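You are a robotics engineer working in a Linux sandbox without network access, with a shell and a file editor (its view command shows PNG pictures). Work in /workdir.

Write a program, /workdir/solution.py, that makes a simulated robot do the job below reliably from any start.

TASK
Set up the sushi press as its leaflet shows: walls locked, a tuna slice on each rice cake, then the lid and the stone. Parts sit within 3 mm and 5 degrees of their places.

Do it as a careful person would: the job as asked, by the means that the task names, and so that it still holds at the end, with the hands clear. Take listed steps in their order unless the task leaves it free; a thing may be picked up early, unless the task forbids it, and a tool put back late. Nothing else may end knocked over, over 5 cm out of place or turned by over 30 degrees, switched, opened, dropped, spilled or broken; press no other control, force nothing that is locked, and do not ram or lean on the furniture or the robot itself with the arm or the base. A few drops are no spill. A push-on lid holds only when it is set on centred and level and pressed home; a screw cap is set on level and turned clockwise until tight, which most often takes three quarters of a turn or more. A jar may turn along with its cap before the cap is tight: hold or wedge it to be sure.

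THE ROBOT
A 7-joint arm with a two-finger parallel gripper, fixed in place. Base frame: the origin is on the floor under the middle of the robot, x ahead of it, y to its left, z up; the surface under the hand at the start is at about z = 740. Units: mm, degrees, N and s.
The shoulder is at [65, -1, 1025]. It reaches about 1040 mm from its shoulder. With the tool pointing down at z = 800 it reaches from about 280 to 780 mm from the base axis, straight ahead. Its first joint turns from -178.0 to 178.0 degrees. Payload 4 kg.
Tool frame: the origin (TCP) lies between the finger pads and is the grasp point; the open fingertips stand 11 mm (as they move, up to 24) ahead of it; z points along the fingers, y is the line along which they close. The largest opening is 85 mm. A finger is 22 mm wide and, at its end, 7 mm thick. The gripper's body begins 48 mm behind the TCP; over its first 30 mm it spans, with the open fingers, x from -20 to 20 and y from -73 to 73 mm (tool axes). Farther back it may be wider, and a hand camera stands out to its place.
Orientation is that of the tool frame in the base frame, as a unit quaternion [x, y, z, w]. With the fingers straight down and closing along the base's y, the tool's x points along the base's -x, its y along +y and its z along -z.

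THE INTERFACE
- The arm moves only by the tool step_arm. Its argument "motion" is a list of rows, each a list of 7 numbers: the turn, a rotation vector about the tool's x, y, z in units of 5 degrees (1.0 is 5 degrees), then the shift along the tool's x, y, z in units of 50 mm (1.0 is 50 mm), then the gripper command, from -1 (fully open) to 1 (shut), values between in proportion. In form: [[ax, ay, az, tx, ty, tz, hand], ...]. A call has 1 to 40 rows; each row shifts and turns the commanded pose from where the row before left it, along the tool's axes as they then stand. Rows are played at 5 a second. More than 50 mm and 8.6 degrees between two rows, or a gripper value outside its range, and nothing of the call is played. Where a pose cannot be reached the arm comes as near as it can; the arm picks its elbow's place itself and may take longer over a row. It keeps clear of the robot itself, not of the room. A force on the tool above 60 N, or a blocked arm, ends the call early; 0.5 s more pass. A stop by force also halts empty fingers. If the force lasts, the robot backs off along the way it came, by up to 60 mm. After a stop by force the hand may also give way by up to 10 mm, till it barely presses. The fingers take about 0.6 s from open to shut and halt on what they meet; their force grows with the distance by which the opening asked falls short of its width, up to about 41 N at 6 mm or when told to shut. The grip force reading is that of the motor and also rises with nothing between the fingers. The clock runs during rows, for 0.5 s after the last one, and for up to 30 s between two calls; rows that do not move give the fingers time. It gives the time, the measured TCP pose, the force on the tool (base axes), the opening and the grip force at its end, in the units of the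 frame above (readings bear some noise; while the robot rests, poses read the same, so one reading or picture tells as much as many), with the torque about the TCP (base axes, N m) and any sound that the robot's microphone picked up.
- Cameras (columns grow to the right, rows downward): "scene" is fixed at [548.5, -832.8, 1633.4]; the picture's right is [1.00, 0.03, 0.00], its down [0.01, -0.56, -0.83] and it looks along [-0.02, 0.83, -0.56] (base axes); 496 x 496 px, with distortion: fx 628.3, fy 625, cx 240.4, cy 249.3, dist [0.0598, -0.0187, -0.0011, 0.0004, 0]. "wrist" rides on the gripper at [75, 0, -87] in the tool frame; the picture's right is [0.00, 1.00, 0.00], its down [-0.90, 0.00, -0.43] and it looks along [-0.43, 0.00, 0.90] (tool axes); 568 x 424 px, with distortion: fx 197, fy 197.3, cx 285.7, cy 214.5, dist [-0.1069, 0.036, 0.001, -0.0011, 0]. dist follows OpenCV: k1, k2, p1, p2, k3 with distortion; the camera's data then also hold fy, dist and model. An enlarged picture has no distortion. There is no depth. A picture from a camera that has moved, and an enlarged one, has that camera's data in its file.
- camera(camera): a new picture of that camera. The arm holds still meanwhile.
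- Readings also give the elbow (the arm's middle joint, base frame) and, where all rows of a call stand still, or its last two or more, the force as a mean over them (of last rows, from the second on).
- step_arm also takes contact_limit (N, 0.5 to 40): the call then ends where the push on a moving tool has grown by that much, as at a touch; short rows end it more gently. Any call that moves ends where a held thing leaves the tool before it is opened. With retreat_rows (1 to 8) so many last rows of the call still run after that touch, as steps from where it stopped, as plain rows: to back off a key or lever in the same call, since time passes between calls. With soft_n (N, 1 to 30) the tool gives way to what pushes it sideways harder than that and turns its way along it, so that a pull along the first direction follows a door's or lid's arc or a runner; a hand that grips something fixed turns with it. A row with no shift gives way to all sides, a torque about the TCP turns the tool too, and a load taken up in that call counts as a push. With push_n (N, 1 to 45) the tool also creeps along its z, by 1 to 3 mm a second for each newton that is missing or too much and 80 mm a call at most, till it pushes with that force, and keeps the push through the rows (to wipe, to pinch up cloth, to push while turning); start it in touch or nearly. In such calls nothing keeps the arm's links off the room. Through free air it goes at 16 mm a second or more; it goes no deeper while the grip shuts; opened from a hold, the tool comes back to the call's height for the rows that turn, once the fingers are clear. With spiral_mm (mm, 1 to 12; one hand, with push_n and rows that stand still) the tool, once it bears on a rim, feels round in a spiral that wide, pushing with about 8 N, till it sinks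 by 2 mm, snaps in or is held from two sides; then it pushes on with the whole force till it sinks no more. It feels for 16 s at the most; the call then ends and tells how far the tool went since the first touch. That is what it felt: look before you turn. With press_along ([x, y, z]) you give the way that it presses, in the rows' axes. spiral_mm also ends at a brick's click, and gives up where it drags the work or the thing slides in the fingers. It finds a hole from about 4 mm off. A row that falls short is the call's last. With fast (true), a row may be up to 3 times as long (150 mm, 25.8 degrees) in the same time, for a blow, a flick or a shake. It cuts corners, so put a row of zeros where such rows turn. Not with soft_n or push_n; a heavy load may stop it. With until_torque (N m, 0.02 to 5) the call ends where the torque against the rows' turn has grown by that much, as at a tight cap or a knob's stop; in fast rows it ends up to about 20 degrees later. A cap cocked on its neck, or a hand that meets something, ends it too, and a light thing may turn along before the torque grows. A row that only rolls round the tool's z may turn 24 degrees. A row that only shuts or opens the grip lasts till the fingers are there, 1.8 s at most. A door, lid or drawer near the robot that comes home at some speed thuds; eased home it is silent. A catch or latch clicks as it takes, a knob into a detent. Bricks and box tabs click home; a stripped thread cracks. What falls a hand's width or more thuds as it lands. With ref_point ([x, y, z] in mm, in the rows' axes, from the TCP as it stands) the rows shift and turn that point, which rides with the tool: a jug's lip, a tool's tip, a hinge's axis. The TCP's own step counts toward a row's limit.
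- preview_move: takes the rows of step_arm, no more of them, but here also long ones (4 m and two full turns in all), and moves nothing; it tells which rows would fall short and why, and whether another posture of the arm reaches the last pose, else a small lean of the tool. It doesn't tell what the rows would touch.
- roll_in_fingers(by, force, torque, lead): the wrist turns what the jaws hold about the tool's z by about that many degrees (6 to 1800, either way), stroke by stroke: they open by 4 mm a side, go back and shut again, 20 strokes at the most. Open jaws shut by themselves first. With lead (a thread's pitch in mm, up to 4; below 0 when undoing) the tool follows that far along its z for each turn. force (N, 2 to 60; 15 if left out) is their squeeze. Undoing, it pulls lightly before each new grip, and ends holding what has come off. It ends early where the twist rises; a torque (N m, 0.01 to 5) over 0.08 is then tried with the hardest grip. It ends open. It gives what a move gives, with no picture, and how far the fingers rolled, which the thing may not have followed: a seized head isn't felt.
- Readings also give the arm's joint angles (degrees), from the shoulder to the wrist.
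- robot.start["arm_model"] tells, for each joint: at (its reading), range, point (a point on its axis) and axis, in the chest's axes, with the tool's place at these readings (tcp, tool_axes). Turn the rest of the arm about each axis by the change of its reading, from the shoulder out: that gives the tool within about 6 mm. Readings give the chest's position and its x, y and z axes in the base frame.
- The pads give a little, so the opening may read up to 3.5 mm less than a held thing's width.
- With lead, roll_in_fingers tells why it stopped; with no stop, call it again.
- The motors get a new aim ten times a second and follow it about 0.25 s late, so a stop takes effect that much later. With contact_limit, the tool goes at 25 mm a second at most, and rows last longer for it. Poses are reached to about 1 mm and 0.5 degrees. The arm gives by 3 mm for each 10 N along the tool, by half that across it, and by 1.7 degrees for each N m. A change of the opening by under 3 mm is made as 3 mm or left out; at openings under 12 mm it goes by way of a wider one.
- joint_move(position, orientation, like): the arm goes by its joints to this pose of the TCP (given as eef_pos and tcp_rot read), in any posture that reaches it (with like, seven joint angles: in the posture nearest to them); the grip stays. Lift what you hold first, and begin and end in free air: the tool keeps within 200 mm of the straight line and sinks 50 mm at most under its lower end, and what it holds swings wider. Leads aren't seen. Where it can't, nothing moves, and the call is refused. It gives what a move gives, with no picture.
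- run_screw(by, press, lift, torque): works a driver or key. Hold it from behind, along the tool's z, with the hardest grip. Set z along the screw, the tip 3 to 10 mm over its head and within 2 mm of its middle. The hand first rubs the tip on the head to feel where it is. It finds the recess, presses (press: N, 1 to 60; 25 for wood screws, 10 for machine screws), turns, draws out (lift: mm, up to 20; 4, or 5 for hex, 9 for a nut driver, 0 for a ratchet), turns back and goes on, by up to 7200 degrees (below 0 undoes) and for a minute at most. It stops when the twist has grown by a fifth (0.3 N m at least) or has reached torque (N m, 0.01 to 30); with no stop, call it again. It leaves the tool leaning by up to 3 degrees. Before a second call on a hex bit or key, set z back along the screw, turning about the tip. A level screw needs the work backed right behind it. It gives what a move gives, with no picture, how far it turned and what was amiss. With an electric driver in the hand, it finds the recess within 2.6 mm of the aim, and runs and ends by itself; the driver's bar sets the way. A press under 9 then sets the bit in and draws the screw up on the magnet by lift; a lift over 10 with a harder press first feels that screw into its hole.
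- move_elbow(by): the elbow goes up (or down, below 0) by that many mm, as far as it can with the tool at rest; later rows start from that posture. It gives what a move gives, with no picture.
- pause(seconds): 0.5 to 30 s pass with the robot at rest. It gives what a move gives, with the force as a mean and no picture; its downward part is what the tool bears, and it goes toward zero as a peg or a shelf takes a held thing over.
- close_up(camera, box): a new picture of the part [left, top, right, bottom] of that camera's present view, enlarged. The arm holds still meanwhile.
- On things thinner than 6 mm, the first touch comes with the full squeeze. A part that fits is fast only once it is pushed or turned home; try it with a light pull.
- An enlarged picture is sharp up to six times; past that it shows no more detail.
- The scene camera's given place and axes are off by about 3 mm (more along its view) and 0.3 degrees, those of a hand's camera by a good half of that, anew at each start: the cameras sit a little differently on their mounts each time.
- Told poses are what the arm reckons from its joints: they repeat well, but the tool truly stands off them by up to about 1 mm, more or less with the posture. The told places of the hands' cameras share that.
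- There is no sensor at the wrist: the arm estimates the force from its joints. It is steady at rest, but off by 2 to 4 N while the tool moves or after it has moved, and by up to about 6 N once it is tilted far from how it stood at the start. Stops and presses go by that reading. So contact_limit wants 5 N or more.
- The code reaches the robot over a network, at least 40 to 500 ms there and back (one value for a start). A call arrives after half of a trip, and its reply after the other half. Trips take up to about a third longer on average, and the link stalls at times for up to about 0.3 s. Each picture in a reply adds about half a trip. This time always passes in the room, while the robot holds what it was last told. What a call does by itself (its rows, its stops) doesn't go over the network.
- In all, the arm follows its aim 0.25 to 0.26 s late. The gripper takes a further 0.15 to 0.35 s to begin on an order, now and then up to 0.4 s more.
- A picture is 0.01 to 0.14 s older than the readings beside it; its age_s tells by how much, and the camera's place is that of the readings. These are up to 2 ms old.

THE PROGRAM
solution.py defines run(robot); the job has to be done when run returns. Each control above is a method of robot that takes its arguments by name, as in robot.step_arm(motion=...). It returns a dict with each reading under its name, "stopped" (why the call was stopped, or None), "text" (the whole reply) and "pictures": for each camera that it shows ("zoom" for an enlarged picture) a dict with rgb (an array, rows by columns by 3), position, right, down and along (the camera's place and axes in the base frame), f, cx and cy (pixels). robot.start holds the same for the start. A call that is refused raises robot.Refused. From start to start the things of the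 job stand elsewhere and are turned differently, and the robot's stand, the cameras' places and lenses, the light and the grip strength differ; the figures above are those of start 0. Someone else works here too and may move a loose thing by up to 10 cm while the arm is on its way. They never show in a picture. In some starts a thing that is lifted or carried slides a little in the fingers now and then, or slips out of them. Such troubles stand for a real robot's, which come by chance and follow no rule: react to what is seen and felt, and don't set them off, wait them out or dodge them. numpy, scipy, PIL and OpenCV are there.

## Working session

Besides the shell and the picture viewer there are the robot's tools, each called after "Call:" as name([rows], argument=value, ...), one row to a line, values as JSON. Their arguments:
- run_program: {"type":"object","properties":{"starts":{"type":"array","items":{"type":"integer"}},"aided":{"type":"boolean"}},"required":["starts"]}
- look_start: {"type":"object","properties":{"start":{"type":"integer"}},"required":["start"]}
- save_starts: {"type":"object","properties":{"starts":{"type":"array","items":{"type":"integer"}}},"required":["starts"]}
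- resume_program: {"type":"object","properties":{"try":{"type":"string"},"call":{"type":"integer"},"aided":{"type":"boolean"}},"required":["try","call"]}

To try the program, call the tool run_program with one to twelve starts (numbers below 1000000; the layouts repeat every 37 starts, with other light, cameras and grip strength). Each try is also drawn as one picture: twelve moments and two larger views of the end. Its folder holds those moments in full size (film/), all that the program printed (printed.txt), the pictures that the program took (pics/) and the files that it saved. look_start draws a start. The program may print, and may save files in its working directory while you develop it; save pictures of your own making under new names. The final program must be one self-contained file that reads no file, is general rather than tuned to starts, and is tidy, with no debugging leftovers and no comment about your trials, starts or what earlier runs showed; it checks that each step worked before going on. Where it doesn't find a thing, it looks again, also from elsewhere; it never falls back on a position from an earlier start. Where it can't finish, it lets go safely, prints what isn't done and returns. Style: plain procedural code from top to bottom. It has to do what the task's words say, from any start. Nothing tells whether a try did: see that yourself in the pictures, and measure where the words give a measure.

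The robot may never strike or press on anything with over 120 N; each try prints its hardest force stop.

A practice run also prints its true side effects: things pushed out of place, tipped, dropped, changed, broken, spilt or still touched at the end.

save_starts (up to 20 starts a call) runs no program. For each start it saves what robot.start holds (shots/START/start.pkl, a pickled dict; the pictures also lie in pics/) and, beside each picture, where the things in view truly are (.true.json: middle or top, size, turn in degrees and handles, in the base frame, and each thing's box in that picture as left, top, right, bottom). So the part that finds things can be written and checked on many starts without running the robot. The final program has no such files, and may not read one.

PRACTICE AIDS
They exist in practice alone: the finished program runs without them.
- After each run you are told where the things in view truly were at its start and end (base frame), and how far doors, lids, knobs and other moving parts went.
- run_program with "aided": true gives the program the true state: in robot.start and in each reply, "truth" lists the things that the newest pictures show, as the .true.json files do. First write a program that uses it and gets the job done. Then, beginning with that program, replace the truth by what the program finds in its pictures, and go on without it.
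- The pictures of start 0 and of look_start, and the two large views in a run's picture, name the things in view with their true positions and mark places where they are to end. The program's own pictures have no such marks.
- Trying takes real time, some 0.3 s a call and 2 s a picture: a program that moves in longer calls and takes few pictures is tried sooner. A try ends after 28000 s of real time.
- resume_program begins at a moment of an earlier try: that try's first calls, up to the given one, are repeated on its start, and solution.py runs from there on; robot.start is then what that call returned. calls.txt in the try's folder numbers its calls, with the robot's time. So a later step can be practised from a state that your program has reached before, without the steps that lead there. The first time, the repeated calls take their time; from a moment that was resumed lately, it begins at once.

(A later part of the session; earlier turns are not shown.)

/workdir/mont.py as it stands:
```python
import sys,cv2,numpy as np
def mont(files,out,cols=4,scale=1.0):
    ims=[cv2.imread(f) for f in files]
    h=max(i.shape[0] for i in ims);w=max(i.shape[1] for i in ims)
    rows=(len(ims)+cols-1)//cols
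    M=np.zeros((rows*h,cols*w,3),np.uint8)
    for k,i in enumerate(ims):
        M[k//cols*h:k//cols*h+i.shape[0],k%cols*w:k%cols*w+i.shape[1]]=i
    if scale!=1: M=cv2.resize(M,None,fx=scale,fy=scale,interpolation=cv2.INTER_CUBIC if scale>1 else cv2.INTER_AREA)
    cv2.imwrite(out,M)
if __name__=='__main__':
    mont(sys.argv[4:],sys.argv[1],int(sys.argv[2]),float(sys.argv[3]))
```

View /workdir/pics/m1.png

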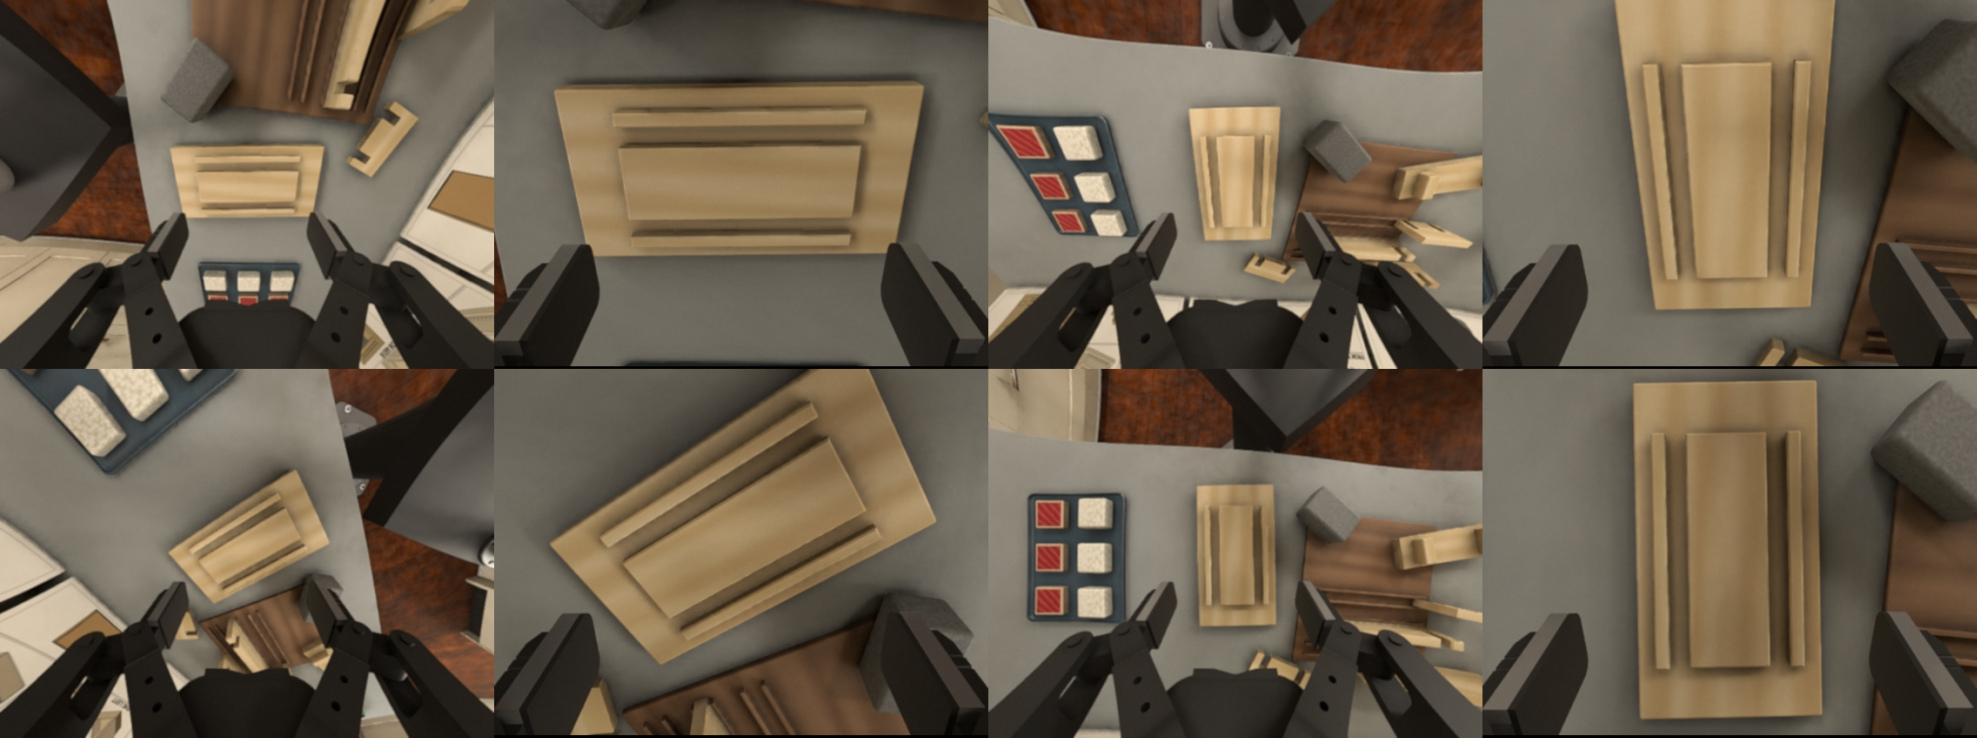

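View /workdir/pics/m2.png

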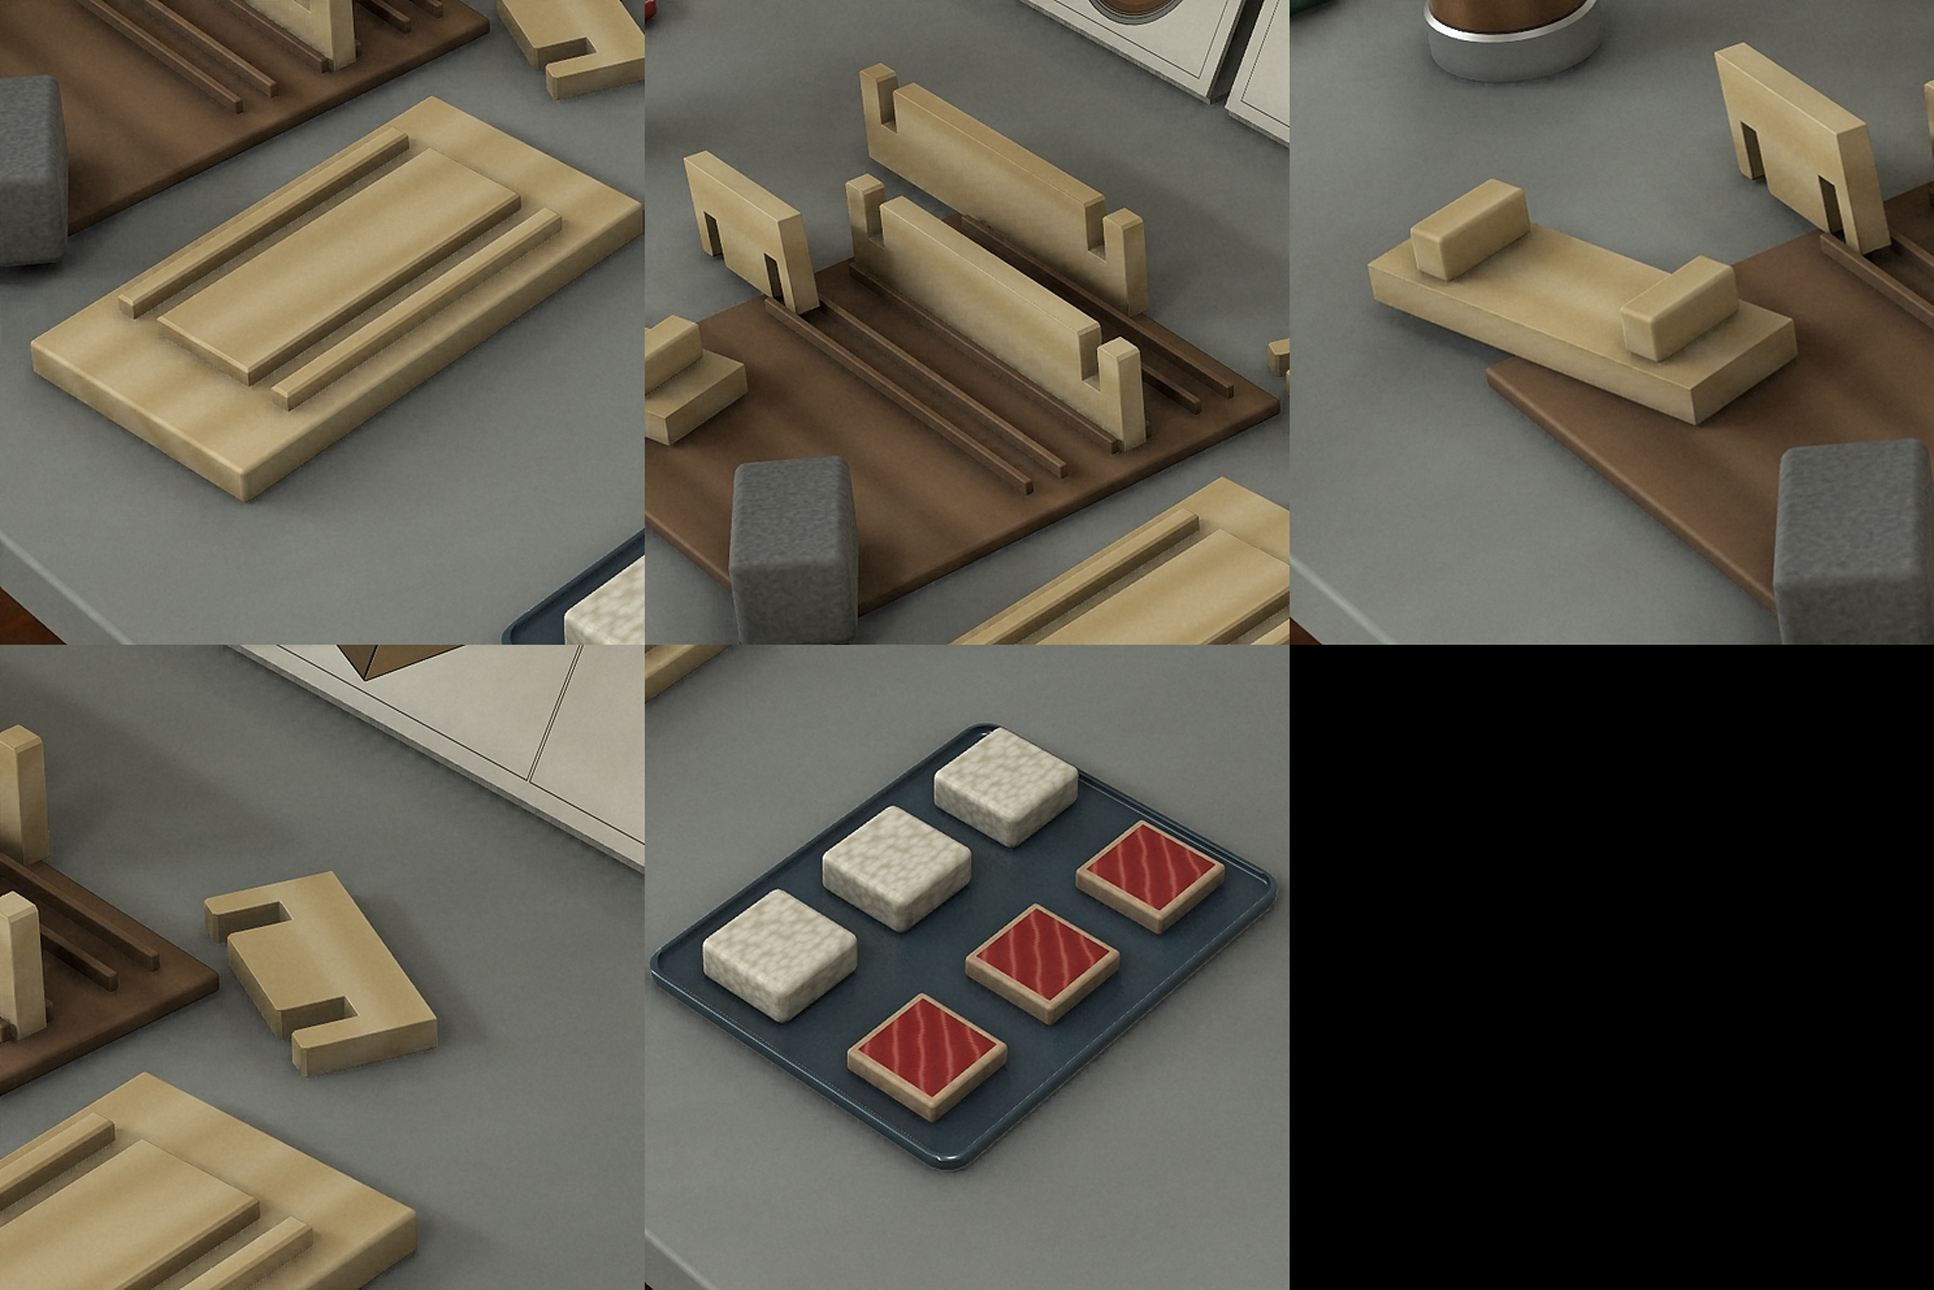

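```bash
cd /workdir; P=runs/005_start0/pics; python3 mont.py pics/m2.png 4 0.8 $P/{022,032,038,042,023,033,039,043}*.png; cat $P/004*.json; echo; cat $P/003*.json; python3 - <<'E'
import pickle
L=pickle.load(open('/workdir/runs/005_start0/log.pkl','rb'))
print(L[0]['text']);print(L[1]['text'])
for s in range(0,37,3):
    d=pickle.load(open(f'/workdir/shots/{s}/start.pkl','rb'))
    p=d['pictures']['wrist'];q=d['pictures']['scene']
    print(s,p['rgb'].shape,p['cx'],p['cy'],p['fy'],p['dist'],p['position']-d['eef_pos'],q['rgb'].shape,q['model'],d['chest position'],d['arm_model']['point'][1])
E
```

```text
{"position": [272.8, 386.4, 993.9], "right": [0.6377, 0.7703, 0.0007], "down": [0.6959, -0.5765, 0.4283], "along": [0.3303, -0.2727, -0.9037], "f": 461.8, "cx": 284.9, "cy": 209.7, "age_s": 0.041}
{"position": [272.8, 386.3, 993.9], "right": [0.6376, 0.7704, 0.0007], "down": [0.6959, -0.5763, 0.4284], "along": [0.3304, -0.2727, -0.9036], "f": 197.0, "cx": 285.7, "cy": 214.5, "fy": 197.3, "dist": [-0.1069, 0.036, 0.001, -0.0011, 0], "model": "radial", "age_s": 0.034}taken
2.34 times; it has an f, cx and cy of its own
0 (424, 568, 3) 285.7 214.5 197.3 [-0.1069  0.036   0.001  -0.0011  0.    ] [-75.4  -0.1  86.1] (496, 496, 3) radial [-0.1, 0.1, 1024.6] [65.3, -0.6, 0.0]
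3 (424, 568, 3) 285.7 214.5 197.3 [-0.1069  0.036   0.001  -0.0011  0.    ] [-75.3   0.1  86.3] (496, 496, 3) radial [-0.0, -0.0, 1024.9] [60.1, -5.4, 0.0]
6 (424, 568, 3) 285.7 214.5 197.3 [-0.1069  0.036   0.001  -0.0011  0.    ] [-75.3   0.   86.1] (496, 496, 3) radial [-0.1, 0.1, 1024.8] [65.1, -1.6, 0.0]
9 (424, 568, 3) 285.7 214.5 197.3 [-0.1069  0.036   0.001  -0.0011  0.    ] [-75.2  -0.2  86.5] (496, 496, 3) radial [-0.1, 0.0, 1024.8] [56.3, -3.9, 0.0]
12 (424, 568, 3) 285.7 214.5 197.3 [-0.1069  0.036   0.001  -0.0011  0.    ] [-75.1   0.2  86.5] (496, 496, 3) radial [-0.1, -0.1, 1024.8] [63.7, -3.9, 0.0]
15 (424, 568, 3) 285.7 214.5 197.3 [-0.1069  0.036   0.001  -0.0011  0.    ] [-75.   -0.3  86.5] (496, 496, 3) radial [-0.0, -0.2, 1024.8] [65.4, -0.4, 0.0]
18 (424, 568, 3) 285.7 214.5 197.3 [-0.1069  0.036   0.001  -0.0011  0.    ] [-74.8   0.3  86.4] (496, 496, 3) radial [-0.0, 0.0, 1024.9] [62.0, -5.0, 0.0]
21 (424, 568, 3) 285.7 214.5 197.3 [-0.1069  0.036   0.001  -0.0011  0.    ] [-75.   -0.1  86.2] (496, 496, 3) radial [-0.0, -0.0, 1024.8] [56.1, -3.7, 0.0]
24 (424, 568, 3) 285.7 214.5 197.3 [-0.1069  0.036   0.001  -0.0011  0.    ] [-75.1  -0.2  86.5] (496, 496, 3) radial [0.1, 0.1, 1024.8] [56.8, -4.3, 0.0]
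27 (424, 568, 3) 285.7 214.5 197.3 [-0.1069  0.036   0.001  -0.0011  0.    ] [-75.4   0.1  86.4] (496, 496, 3) radial [0.0, 0.1, 1024.8] [61.3, -5.2, 0.0]
30 (424, 568, 3) 285.7 214.5 197.3 [-0.1069  0.036   0.001  -0.0011  0.    ] [-75.2  -0.1  86.4] (496, 496, 3) radial [-0.0, 0.1, 1024.8] [56.8, -4.3, 0.0]
33 (424, 568, 3) 285.7 214.5 197.3 [-0.1069  0.036   0.001  -0.0011  0.    ] [-75.    0.1  86.2] (496, 496, 3) radial [-0.1, 0.0, 1024.6] [64.9, -2.2, 0.0]
36 (424, 568, 3) 285.7 214.5 197.3 [-0.1069  0.036   0.001  -0.0011  0.    ] [-75.1  -0.1  86.6] (496, 496, 3) radial [-0.1, -0.1, 1025.0] [61.3, -5.2, 0.0]
```

View /workdir/pics/m2.png

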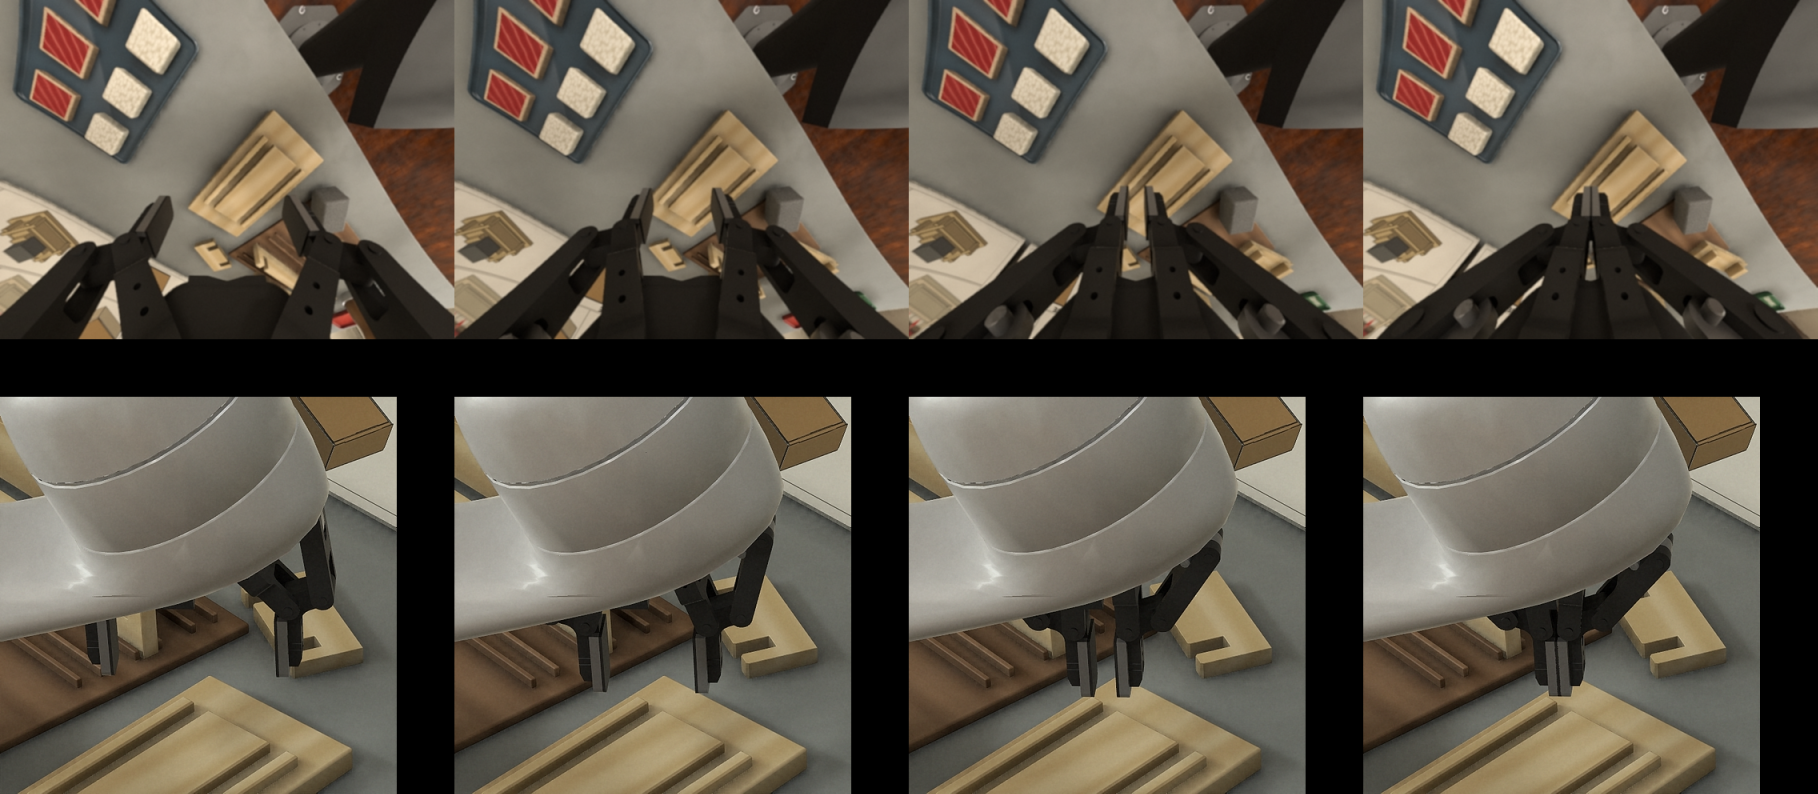

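```bash
cd /workdir; cat > dev.py <<'E'
import numpy as np, cv2, time, pickle, os
from scipy.spatial.transform import Rotation as Rot
np.set_printoptions(suppress=True,precision=2,linewidth=200)
S={}
def Rz(a): return Rot.from_euler('z',a,degrees=True).as_matrix()
def Ry(a): return Rot.from_euler('y',a,degrees=True).as_matrix()
def Rx(a): return Rot.from_euler('x',a,degrees=True).as_matrix()
def down(yaw): return Rz(yaw)@np.diag([-1.,1,-1])
def init(robot):
    S.update(robot=robot,r=robot.start,h=1-2*min(85,robot.start['gripper_width'])/85,log=[])
    S['cmd']=pose()
def pose():
    return np.array(S['r']['eef_pos']),Rot.from_quat(S['r']['tcp_rot']).as_matrix()
def split(p,R):
    az=np.degrees(np.arctan2(p[1],p[0]-60)); Q=Rz(-az)@R
    z=Q[:,2]; ax=np.cross([0,0,-1],z); s=np.linalg.norm(ax)
    sw=ax/s*np.arctan2(s,-z[2]) if s>1e-9 else ax*0
    x=Rot.from_rotvec(-sw).apply(Q[:,0])
    return np.array([az,np.hypot(p[0]-60,p[1]),p[2],sw[0],sw[1],np.degrees(np.arctan2(x[1],x[0]))])
def join(c):
    return Rz(c[0])@[c[1],0,c[2]]+[60,0,0],Rz(c[0])@Rot.from_rotvec([c[3],c[4],0]).as_matrix()@down(c[5]+180)
def play(path,v=True,**k):
    p0,R0=S['cmd'];rows=[]
    for p,R in path:
        rows.append([float(x) for x in (*(np.degrees(Rot.from_matrix(R0.T@R).as_rotvec())/5),*(R0.T@(p-p0)/50),S['h'])]);p0,R0=p,R
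    for i in range(0,len(rows),40):
        S['r']=S['robot'].step_arm(motion=rows[i:i+40],**k)
    p1,R1=pose(); S['cmd']=(p0,R0) if not S['r']['stopped'] else (p1,R1)
    if v: print('go',len(rows),'err',(p1-p0),np.degrees(Rot.from_matrix(R1@R0.T).as_rotvec()),S['r']['stopped'],S['r']['joint angles'],S['r']['wrist_force'],S['r']['gripper_width'],'t',S['r']['time'])
def goto(p,R,step=35,**k):
    p=np.array(p,float);a=split(*S['cmd']);b=split(p,R)
    n=int(max(1,np.ceil(np.linalg.norm(p-S['cmd'][0])*1.1/step),np.ceil((abs(b[5]-a[5]+b[0]-a[0])+np.degrees(np.linalg.norm(b[3:5]-a[3:5])))/7)))
    play([join(a+(b-a)*t) for t in np.arange(1,n+1)/n],**k)
def line(d,step=20,**k):
    p,R=S['cmd'];d=np.array(d,float);n=int(max(1,np.ceil(np.linalg.norm(d)/step)))
    play([(p+d*t,R) for t in np.arange(1,n+1)/n],**k)
def grip(w):
    S['h']=1-2*w/85
    S['r']=S['robot'].step_arm(motion=[[0,0,0,0,0,0,S['h']]])
    print('grip',w,S['r']['gripper_width'],S['r']['finger_force'],S['r']['wrist_force'],S['r']['time'])
def look(c,d,yaw,tilt=0,**k):
    R=down(yaw)@Ry(tilt)
    goto(np.array(c)-R@np.array([-.43,0,.903])*d-R@np.array([75,0,-87]),R,**k)
def pic(zoom=1,at=None,cam='wrist',tag=''):
    rb=S['robot']
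    if zoom==1: P=rb.camera(camera=cam)['pictures'][cam]
    else:
        if cam=='wrist':
            p,R=pose();W,H=568,424;u,v=285.7,214.5
            if at is not None:
                q=R.T@(np.array(at)-p)-[75,0,-87];z=q@[-.43,0,.903];u+=197*q[1]/z;v+=197*(q@[-.903,0,-.43])/z
        else:
            P=rb.start['pictures']['scene'];q=np.array(at)-P['position'];W=H=496
            u=P['cx']+P['f']*(q@P['right'])/(q@P['along']);v=P['cy']+P['f']*(q@P['down'])/(q@P['along'])
        u=np.clip(u,W/zoom/2,W-W/zoom/2);v=np.clip(v,H/zoom/2,H-H/zoom/2)
        P=rb.close_up(camera=cam,box=[int(u-W/zoom/2),int(v-H/zoom/2),int(u+W/zoom/2),int(v+H/zoom/2)])['pictures']['zoom']
    P=dict(P,cam=cam,tool=pose(),width=S['r']['gripper_width'],tag=tag);S['log'].append(P);return P
def save(): pickle.dump(S['log'],open('log.pkl','wb'))
def things(name):
    return [t for t in S['robot'].start['truth'] if t['name']==name]
E
cat > solution.py <<'E'
import sys; sys.path.insert(0,'/workdir')
from dev import *
def run(robot):
    init(robot)
    b=things('press base')[0];c=np.array(b['centre'])+[0,0,10];y=b['yaw']
    az=np.degrees(np.arctan2(c[1],c[0]-60))
    goto(c+[0,0,130],down(az+180))
    for i in range(3): line([0,0,0])
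    for i in range(4): line([1,0,0])
    for i in range(4): line([0,0,-1])
    for i in range(3): goto(S['cmd'][0],S['cmd'][1]@Rz(0.5))
    for i in range(2): line([0,0,-10],step=3)
    for tw in (-150,-75,0,75,150):
        goto(c+[0,0,120],down(az+180+tw));pic(2,c,tag='base')
        goto(c+[0,0,60],down(az+180+tw));pic(1.5,c,tag='base')
    for sx in (-1,1):
        q=c+Rz(y)@[75*sx,32,0]
        look(q,170,y if abs((y-az)%360-180)<90 else y+180,25);pic(5,q,tag='groove')
    line([0,0,100])
    for n,z in (('long press wall',1.6),('short press wall',2.5),('press lid',2),('press stone',3),('rice cake',3),('tuna slice',3)):
        c=np.array(things(n)[-1]['centre']);az=np.degrees(np.arctan2(c[1],c[0]-60))
        for tw in (-140,-50,40,130):
            goto(c+[0,0,110],down(az+180+tw),v=False);pic(z,c,tag=n)
        pic(5,c,'scene',n)
    save()
E
```

```text
(no output)
```

Call:
run_program(starts=[7], aided=true)

```text
start 7: the program ran to its end; ended at 187 s after 98 calls; force stops 0; side effects: none; picture: runs/006_start7/film.png
truly, at the start (base frame, mm): press base middle [462.0, -147.0, 752.0], turned -160.0 degrees; long press wall middle [567.0, 142.0, 772.0], turned -91.0 degrees; short press wall middle [315.0, 215.0, 746.0], turned 87.0 degrees; long press wall middle [522.0, 143.0, 772.0], turned -91.0 degrees; short press wall middle [476.0, 84.0, 772.0], turned -91.0 degrees; rice cake middle [373.0, -365.0, 754.0], turned -80.0 degrees; tuna slice middle [387.0, -444.0, 749.0], turned -80.0 degrees; rice cake middle [443.0, -352.0, 754.0], turned -80.0 degrees; tuna slice middle [458.0, -431.0, 749.0], turned -80.0 degrees; rice cake middle [514.0, -339.0, 754.0], turned -80.0 degrees; tuna slice middle [528.0, -418.0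, 749.0], turned -80.0 degrees; press lid middle [398.0, 182.0, 765.0], turned -91.0 degrees; press stone middle [360.0, 22.0, 769.0], turned 130.0 degrees; draining board middle [467.0, 144.0, 747.0], turned -91.0 degrees; box leaflet middle [842.0, 40.0, 873.0], turned -90.0 degrees; grinder nut middle [478.0, 460.0, 893.0], turned -90.0 degrees
truly, at the end (base frame, mm): press base middle [462.0, -147.0, 752.0], turned -160.0 degrees; long press wall middle [567.0, 142.0, 772.0], turned -91.0 degrees; long press wall middle [522.0, 143.0, 772.0], turned -91.0 degrees; short press wall middle [476.0, 84.0, 772.0], turned -91.0 degrees; rice cake middle [373.0, -365.0, 754.0], turned -80.0 degrees; tuna slice middle [387.0, -444.0, 749.0], turned -80.0 degrees; rice cake middle [443.0, -352.0, 754.0], turned -80.0 degrees; tuna slice middle [458.0, -431.0, 749.0], turned -80.0 degrees; rice cake middle [514.0, -339.0, 754.0], turned -80.0 degrees; tuna slice middle [528.0, -418.0, 749.0], turned -80.0 degrees; press lid middle [398.0, 182.0, 765.0], turned -91.0 degrees; press stone middle [360.0, 22.0, 769.0], turned 130.0 degrees; sushi plate middle [451.0, -391.0, 744.0], turned -80.0 degrees; press leaflet middle [838.0, -400.0, 873.0], turned -91.0 degrees
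 1 err [ 0.  -0.2  0.7] [-0.02 -0.11 -0.06] None [-20.5, 26.8, -0.6, 102.9, 0.4, 50.2, -0.4] [0.1, -0.7, 0.2] 85.2 t 16.3
go 1 err [0.2 0.1 0.7] [ 0.    0.   -0.06] None [-20.5, 26.9, -0.6, 103.0, 0.4, 50.0, -0.4] [0.8, -1.3, 0.9] 85.2 t 17.3
go 1 err [0.2 0.1 0.8] [-0.02 -0.11 -0.15] None [-20.4, 26.9, -0.4, 103.0, 0.3, 50.0, -0.9] [0.6, -1.3, 1.1] 85.2 t 18.3
go 1 err [0.2 0.1 0.8] [-0.02 -0.11 -0.12] None [-20.3, 26.9, -0.3, 103.0, 0.2, 50.0, -1.3] [0.5, -1.1, 0.3] 85.2 t 19.3
go 1 err [0.3 0.1 0.8] [-0.02 -0.11 -0.09] None [-20.2, 26.9, -0.2, 103.0, 0.1, 50.0, -1.7] [0.4, 0.0, -0.1] 85.2 t 20.3
go 4 err [-0.1 -0.2  1. ] [ 0.    0.   -0.09] None [-20.2, 27.8, -0.2, 103.7, 0.1, 48.4, -1.7] [0.2, -0.2, -0.1] 85.2 t 21.9
go 4 err [-0.1  0.2  0.5] [ 0.    0.   -0.09] None [-20.1, 28.8, -0.1, 104.5, 0.1, 46.7, -1.7] [-0.1, -0.9, -0.1] 85.2 t 23.5
go 22 err [-0.5  0.3 -0.6] [-0.12  0.1   0.07] None [7.2, 30.9, 39.7, 105.3, -24.1, 52.6, -126.5] [1.3, -0.8, -0.8] 85.2 t 28.7
go 2 err [-0.4 -0.1 -0.7] [-0.13  0.22  0.18] None [3.9, 36.8, 35.5, 108.8, -29.8, 44.0, -121.6] [0.8, -0.1, 0.2] 85.2 t 30.3
go 11 err [-0.5  0.3  0.4] [-0.01 -0.16  0.3 ] None [-6.9, 27.4, 18.8, 105.0, -11.4, 49.2, -63.6] [0.4, 0.1, -1.8] 85.2 t 33.8
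go 2 err [-0.2 -0.4  0. ] [0.01 0.16 0.06] None [-9.5, 33.7, 15.4, 108.3, -13.3, 39.8, -62.2] [0.1, 0.4, 1.0] 85.2 t 35.4
go 11 err [-0.5 -0.6  1.1] [-0.23  0.04 -0.2 ] None [-22.7, 27.1, -3.5, 104.2, 2.3, 48.7, -2.1] [0.2, 0.3, -0.8] 85.2 t 38.8
go 2 err [-0.1 -0.5  1.1] [-0.23  0.04 -0.06] None [-22.2, 33.3, -2.8, 107.8, 2.8, 39.0, -2.5] [0.6, 0.6, 0.1] 85.2 t 40.4
go 11 err [-0.8  0.3  1.3] [-0.31 -0.16  0.11] None [-37.4, 29.3, -24.7, 103.8, 15.9, 50.0, 60.2] [0.1, -0.3, -1.6] 85.2 t 43.9
go 2 err [-0.2  0.2  1.6] [-0.26 -0.   -0.14] None [-36.2, 35.7, -23.4, 107.3, 21.0, 41.1, 55.4] [-0.6, -1.3, -0.4] 85.2 t 45.5
go 11 err [0. 0. 2.] [ 0.1  -0.05  0.18] None [-51.7, 35.9, -47.8, 102.9, 31.7, 55.5, 120.8] [0.5, 0.2, -1.4] 85.2 t 48.9
go 2 err [-0.6  0.   1.4] [0.05 0.1  0.03] None [-48.3, 41.2, -42.6, 106.8, 37.4, 47.0, 116.0] [1.5, -0.3, 0.5] 85.2 t 50.7
go 20 err [-0.89 -0.08  1.32] [ 0.08 -0.09 -0.04] None [-54.3, 38.3, -31.6, 115.5, -1.9, 14.3, 53.1] [-0.9, -0.9, -0.7] 85.2 t 55.8
go 5 err [-0.64  0.12  2.12] [-0.06 -0.23  0.15] None [-85.2, 36.8, -43.3, 128.2, 2.8, 14.1, 67.7] [-1.6, -0.6, 0.2] 85.2 t 58.0
go 5 err [-0.54 -0.38  2.12] [-0.11 -0.13  0.26] None [-96.9, 24.3, -56.3, 120.9, -4.5, 34.0, 68.7] [1.5, 0.6, -1.0] 85.2 t 60.5
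```

```bash
cd /workdir; head -14 runs/006_start7/printed.txt | cut -c1-150; cat > showlog.py <<'E'
import sys,pickle,cv2,numpy as np
def tile(ims,out,cols,scale=1):
    h=max(i.shape[0] for i in ims);w=max(i.shape[1] for i in ims);rows=(len(ims)+cols-1)//cols
    M=np.zeros((rows*h,cols*w,3),np.uint8)
    for k,i in enumerate(ims): M[k//cols*h:k//cols*h+i.shape[0],k%cols*w:k%cols*w+i.shape[1]]=i if i.ndim==3 else i[...,None]
    if scale!=1: M=cv2.resize(M,None,fx=scale,fy=scale,interpolation=cv2.INTER_CUBIC if scale>1 else cv2.INTER_AREA)
    cv2.imwrite(out,M[...,::-1])
if __name__=='__main__':
    L=pickle.load(open(sys.argv[1]+'/log.pkl','rb'))
    tile([L[int(i)]['rgb'] for i in sys.argv[4:]],'/workdir/pics/m1.png',int(sys.argv[2]),float(sys.argv[3]))
E
python3 showlog.py runs/006_start7 4 0.85 10 11 13 16 18 19 23 24 28 33 38 41
```

```text
go 29 err [ 0.4 -0.2  0.9] [-0.02 -0.11 -0.31] None [-20.7, 26.2, -0.6, 103.4, 0.3, 50.4, -0.4] [1.0, 0.7, 0.1] 85.2 t 6.5
go 1 err [ 0.5 -0.1  1. ] [-0.02 -0.11 -0.06] None [-20.7, 26.2, -0.6, 103.4, 0.4, 50.4, -0.3] [0.9, 0.8, 0.5] 85.2 t 7.4
go 1 err [ 0.5 -0.1  1. ] [-0.02 -0.11 -0.06] None [-20.7, 26.2, -0.6, 103.4, 0.4, 50.4, -0.3] [1.2, 0.7, 0.2] 85.2 t 8.4
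go 1 err [ 0.5 -0.1  1. ] [-0.02 -0.11 -0.06] None [-20.7, 26.2, -0.6, 103.4, 0.4, 50.4, -0.3] [1.1, 0.7, 0.4] 85.2 t 9.4
go 1 err [-0.5 -0.1  1. ] [-0.02 -0.11 -0.06] None [-20.7, 26.2, -0.6, 103.4, 0.4, 50.4, -0.3] [1.0, 0.6, 0.3] 85.2 t 10.4
go 1 err [-0.1  0.5  1.2] [-0.02 -0.11 -0.06] None [-20.6, 26.3, -0.6, 103.1, 0.4, 50.6, -0.4] [0.8, -0.7, -0.3] 85.2 t 11.3
go 1 err [-0.3 -0.3  0.9] [ 0.    0.   -0.06] None [-20.6, 26.4, -0.6, 102.9, 0.4, 50.6, -0.3] [1.2, 0.0, -1.0] 85.2 t 12.3
go 1 err [ 0.1 -0.2  1. ] [ 0.    0.   -0.06] None [-20.5, 26.6, -0.6, 102.6, 0.4, 50.7, -0.5] [1.3, 0.1, -1.5] 85.2 t 13.3
go 1 err [0.1 0.1 0.7] [-0.02 -0.11 -0.06] None [-20.5, 26.7, -0.6, 102.7, 0.4, 50.5, -0.4] [-1.1, -0.2, -0.5] 85.2 t 14.3
go 1 err [-0.1  0.   0.7] [-0.02 -0.11 -0.06] None [-20.5, 26.8, -0.6, 102.8, 0.4, 50.4, -0.4] [0.6, 0.0, -1.2] 85.2 t 15.3
go 1 err [ 0.  -0.2  0.7] [-0.02 -0.11 -0.06] None [-20.5, 26.8, -0.6, 102.9, 0.4, 50.2, -0.4] [0.1, -0.7, 0.2] 85.2 t 16.3
go 1 err [0.2 0.1 0.7] [ 0.    0.   -0.06] None [-20.5, 26.9, -0.6, 103.0, 0.4, 50.0, -0.4] [0.8, -1.3, 0.9] 85.2 t 17.3
go 1 err [0.2 0.1 0.8] [-0.02 -0.11 -0.15] None [-20.4, 26.9, -0.4, 103.0, 0.3, 50.0, -0.9] [0.6, -1.3, 1.1] 85.2 t 18.3
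go 1 err [0.2 0.1 0.8] [-0.02 -0.11 -0.12] None [-20.3, 26.9, -0.3, 103.0, 0.2, 50.0, -1.3] [0.5, -1.1, 0.3] 85.2 t 19.3
```

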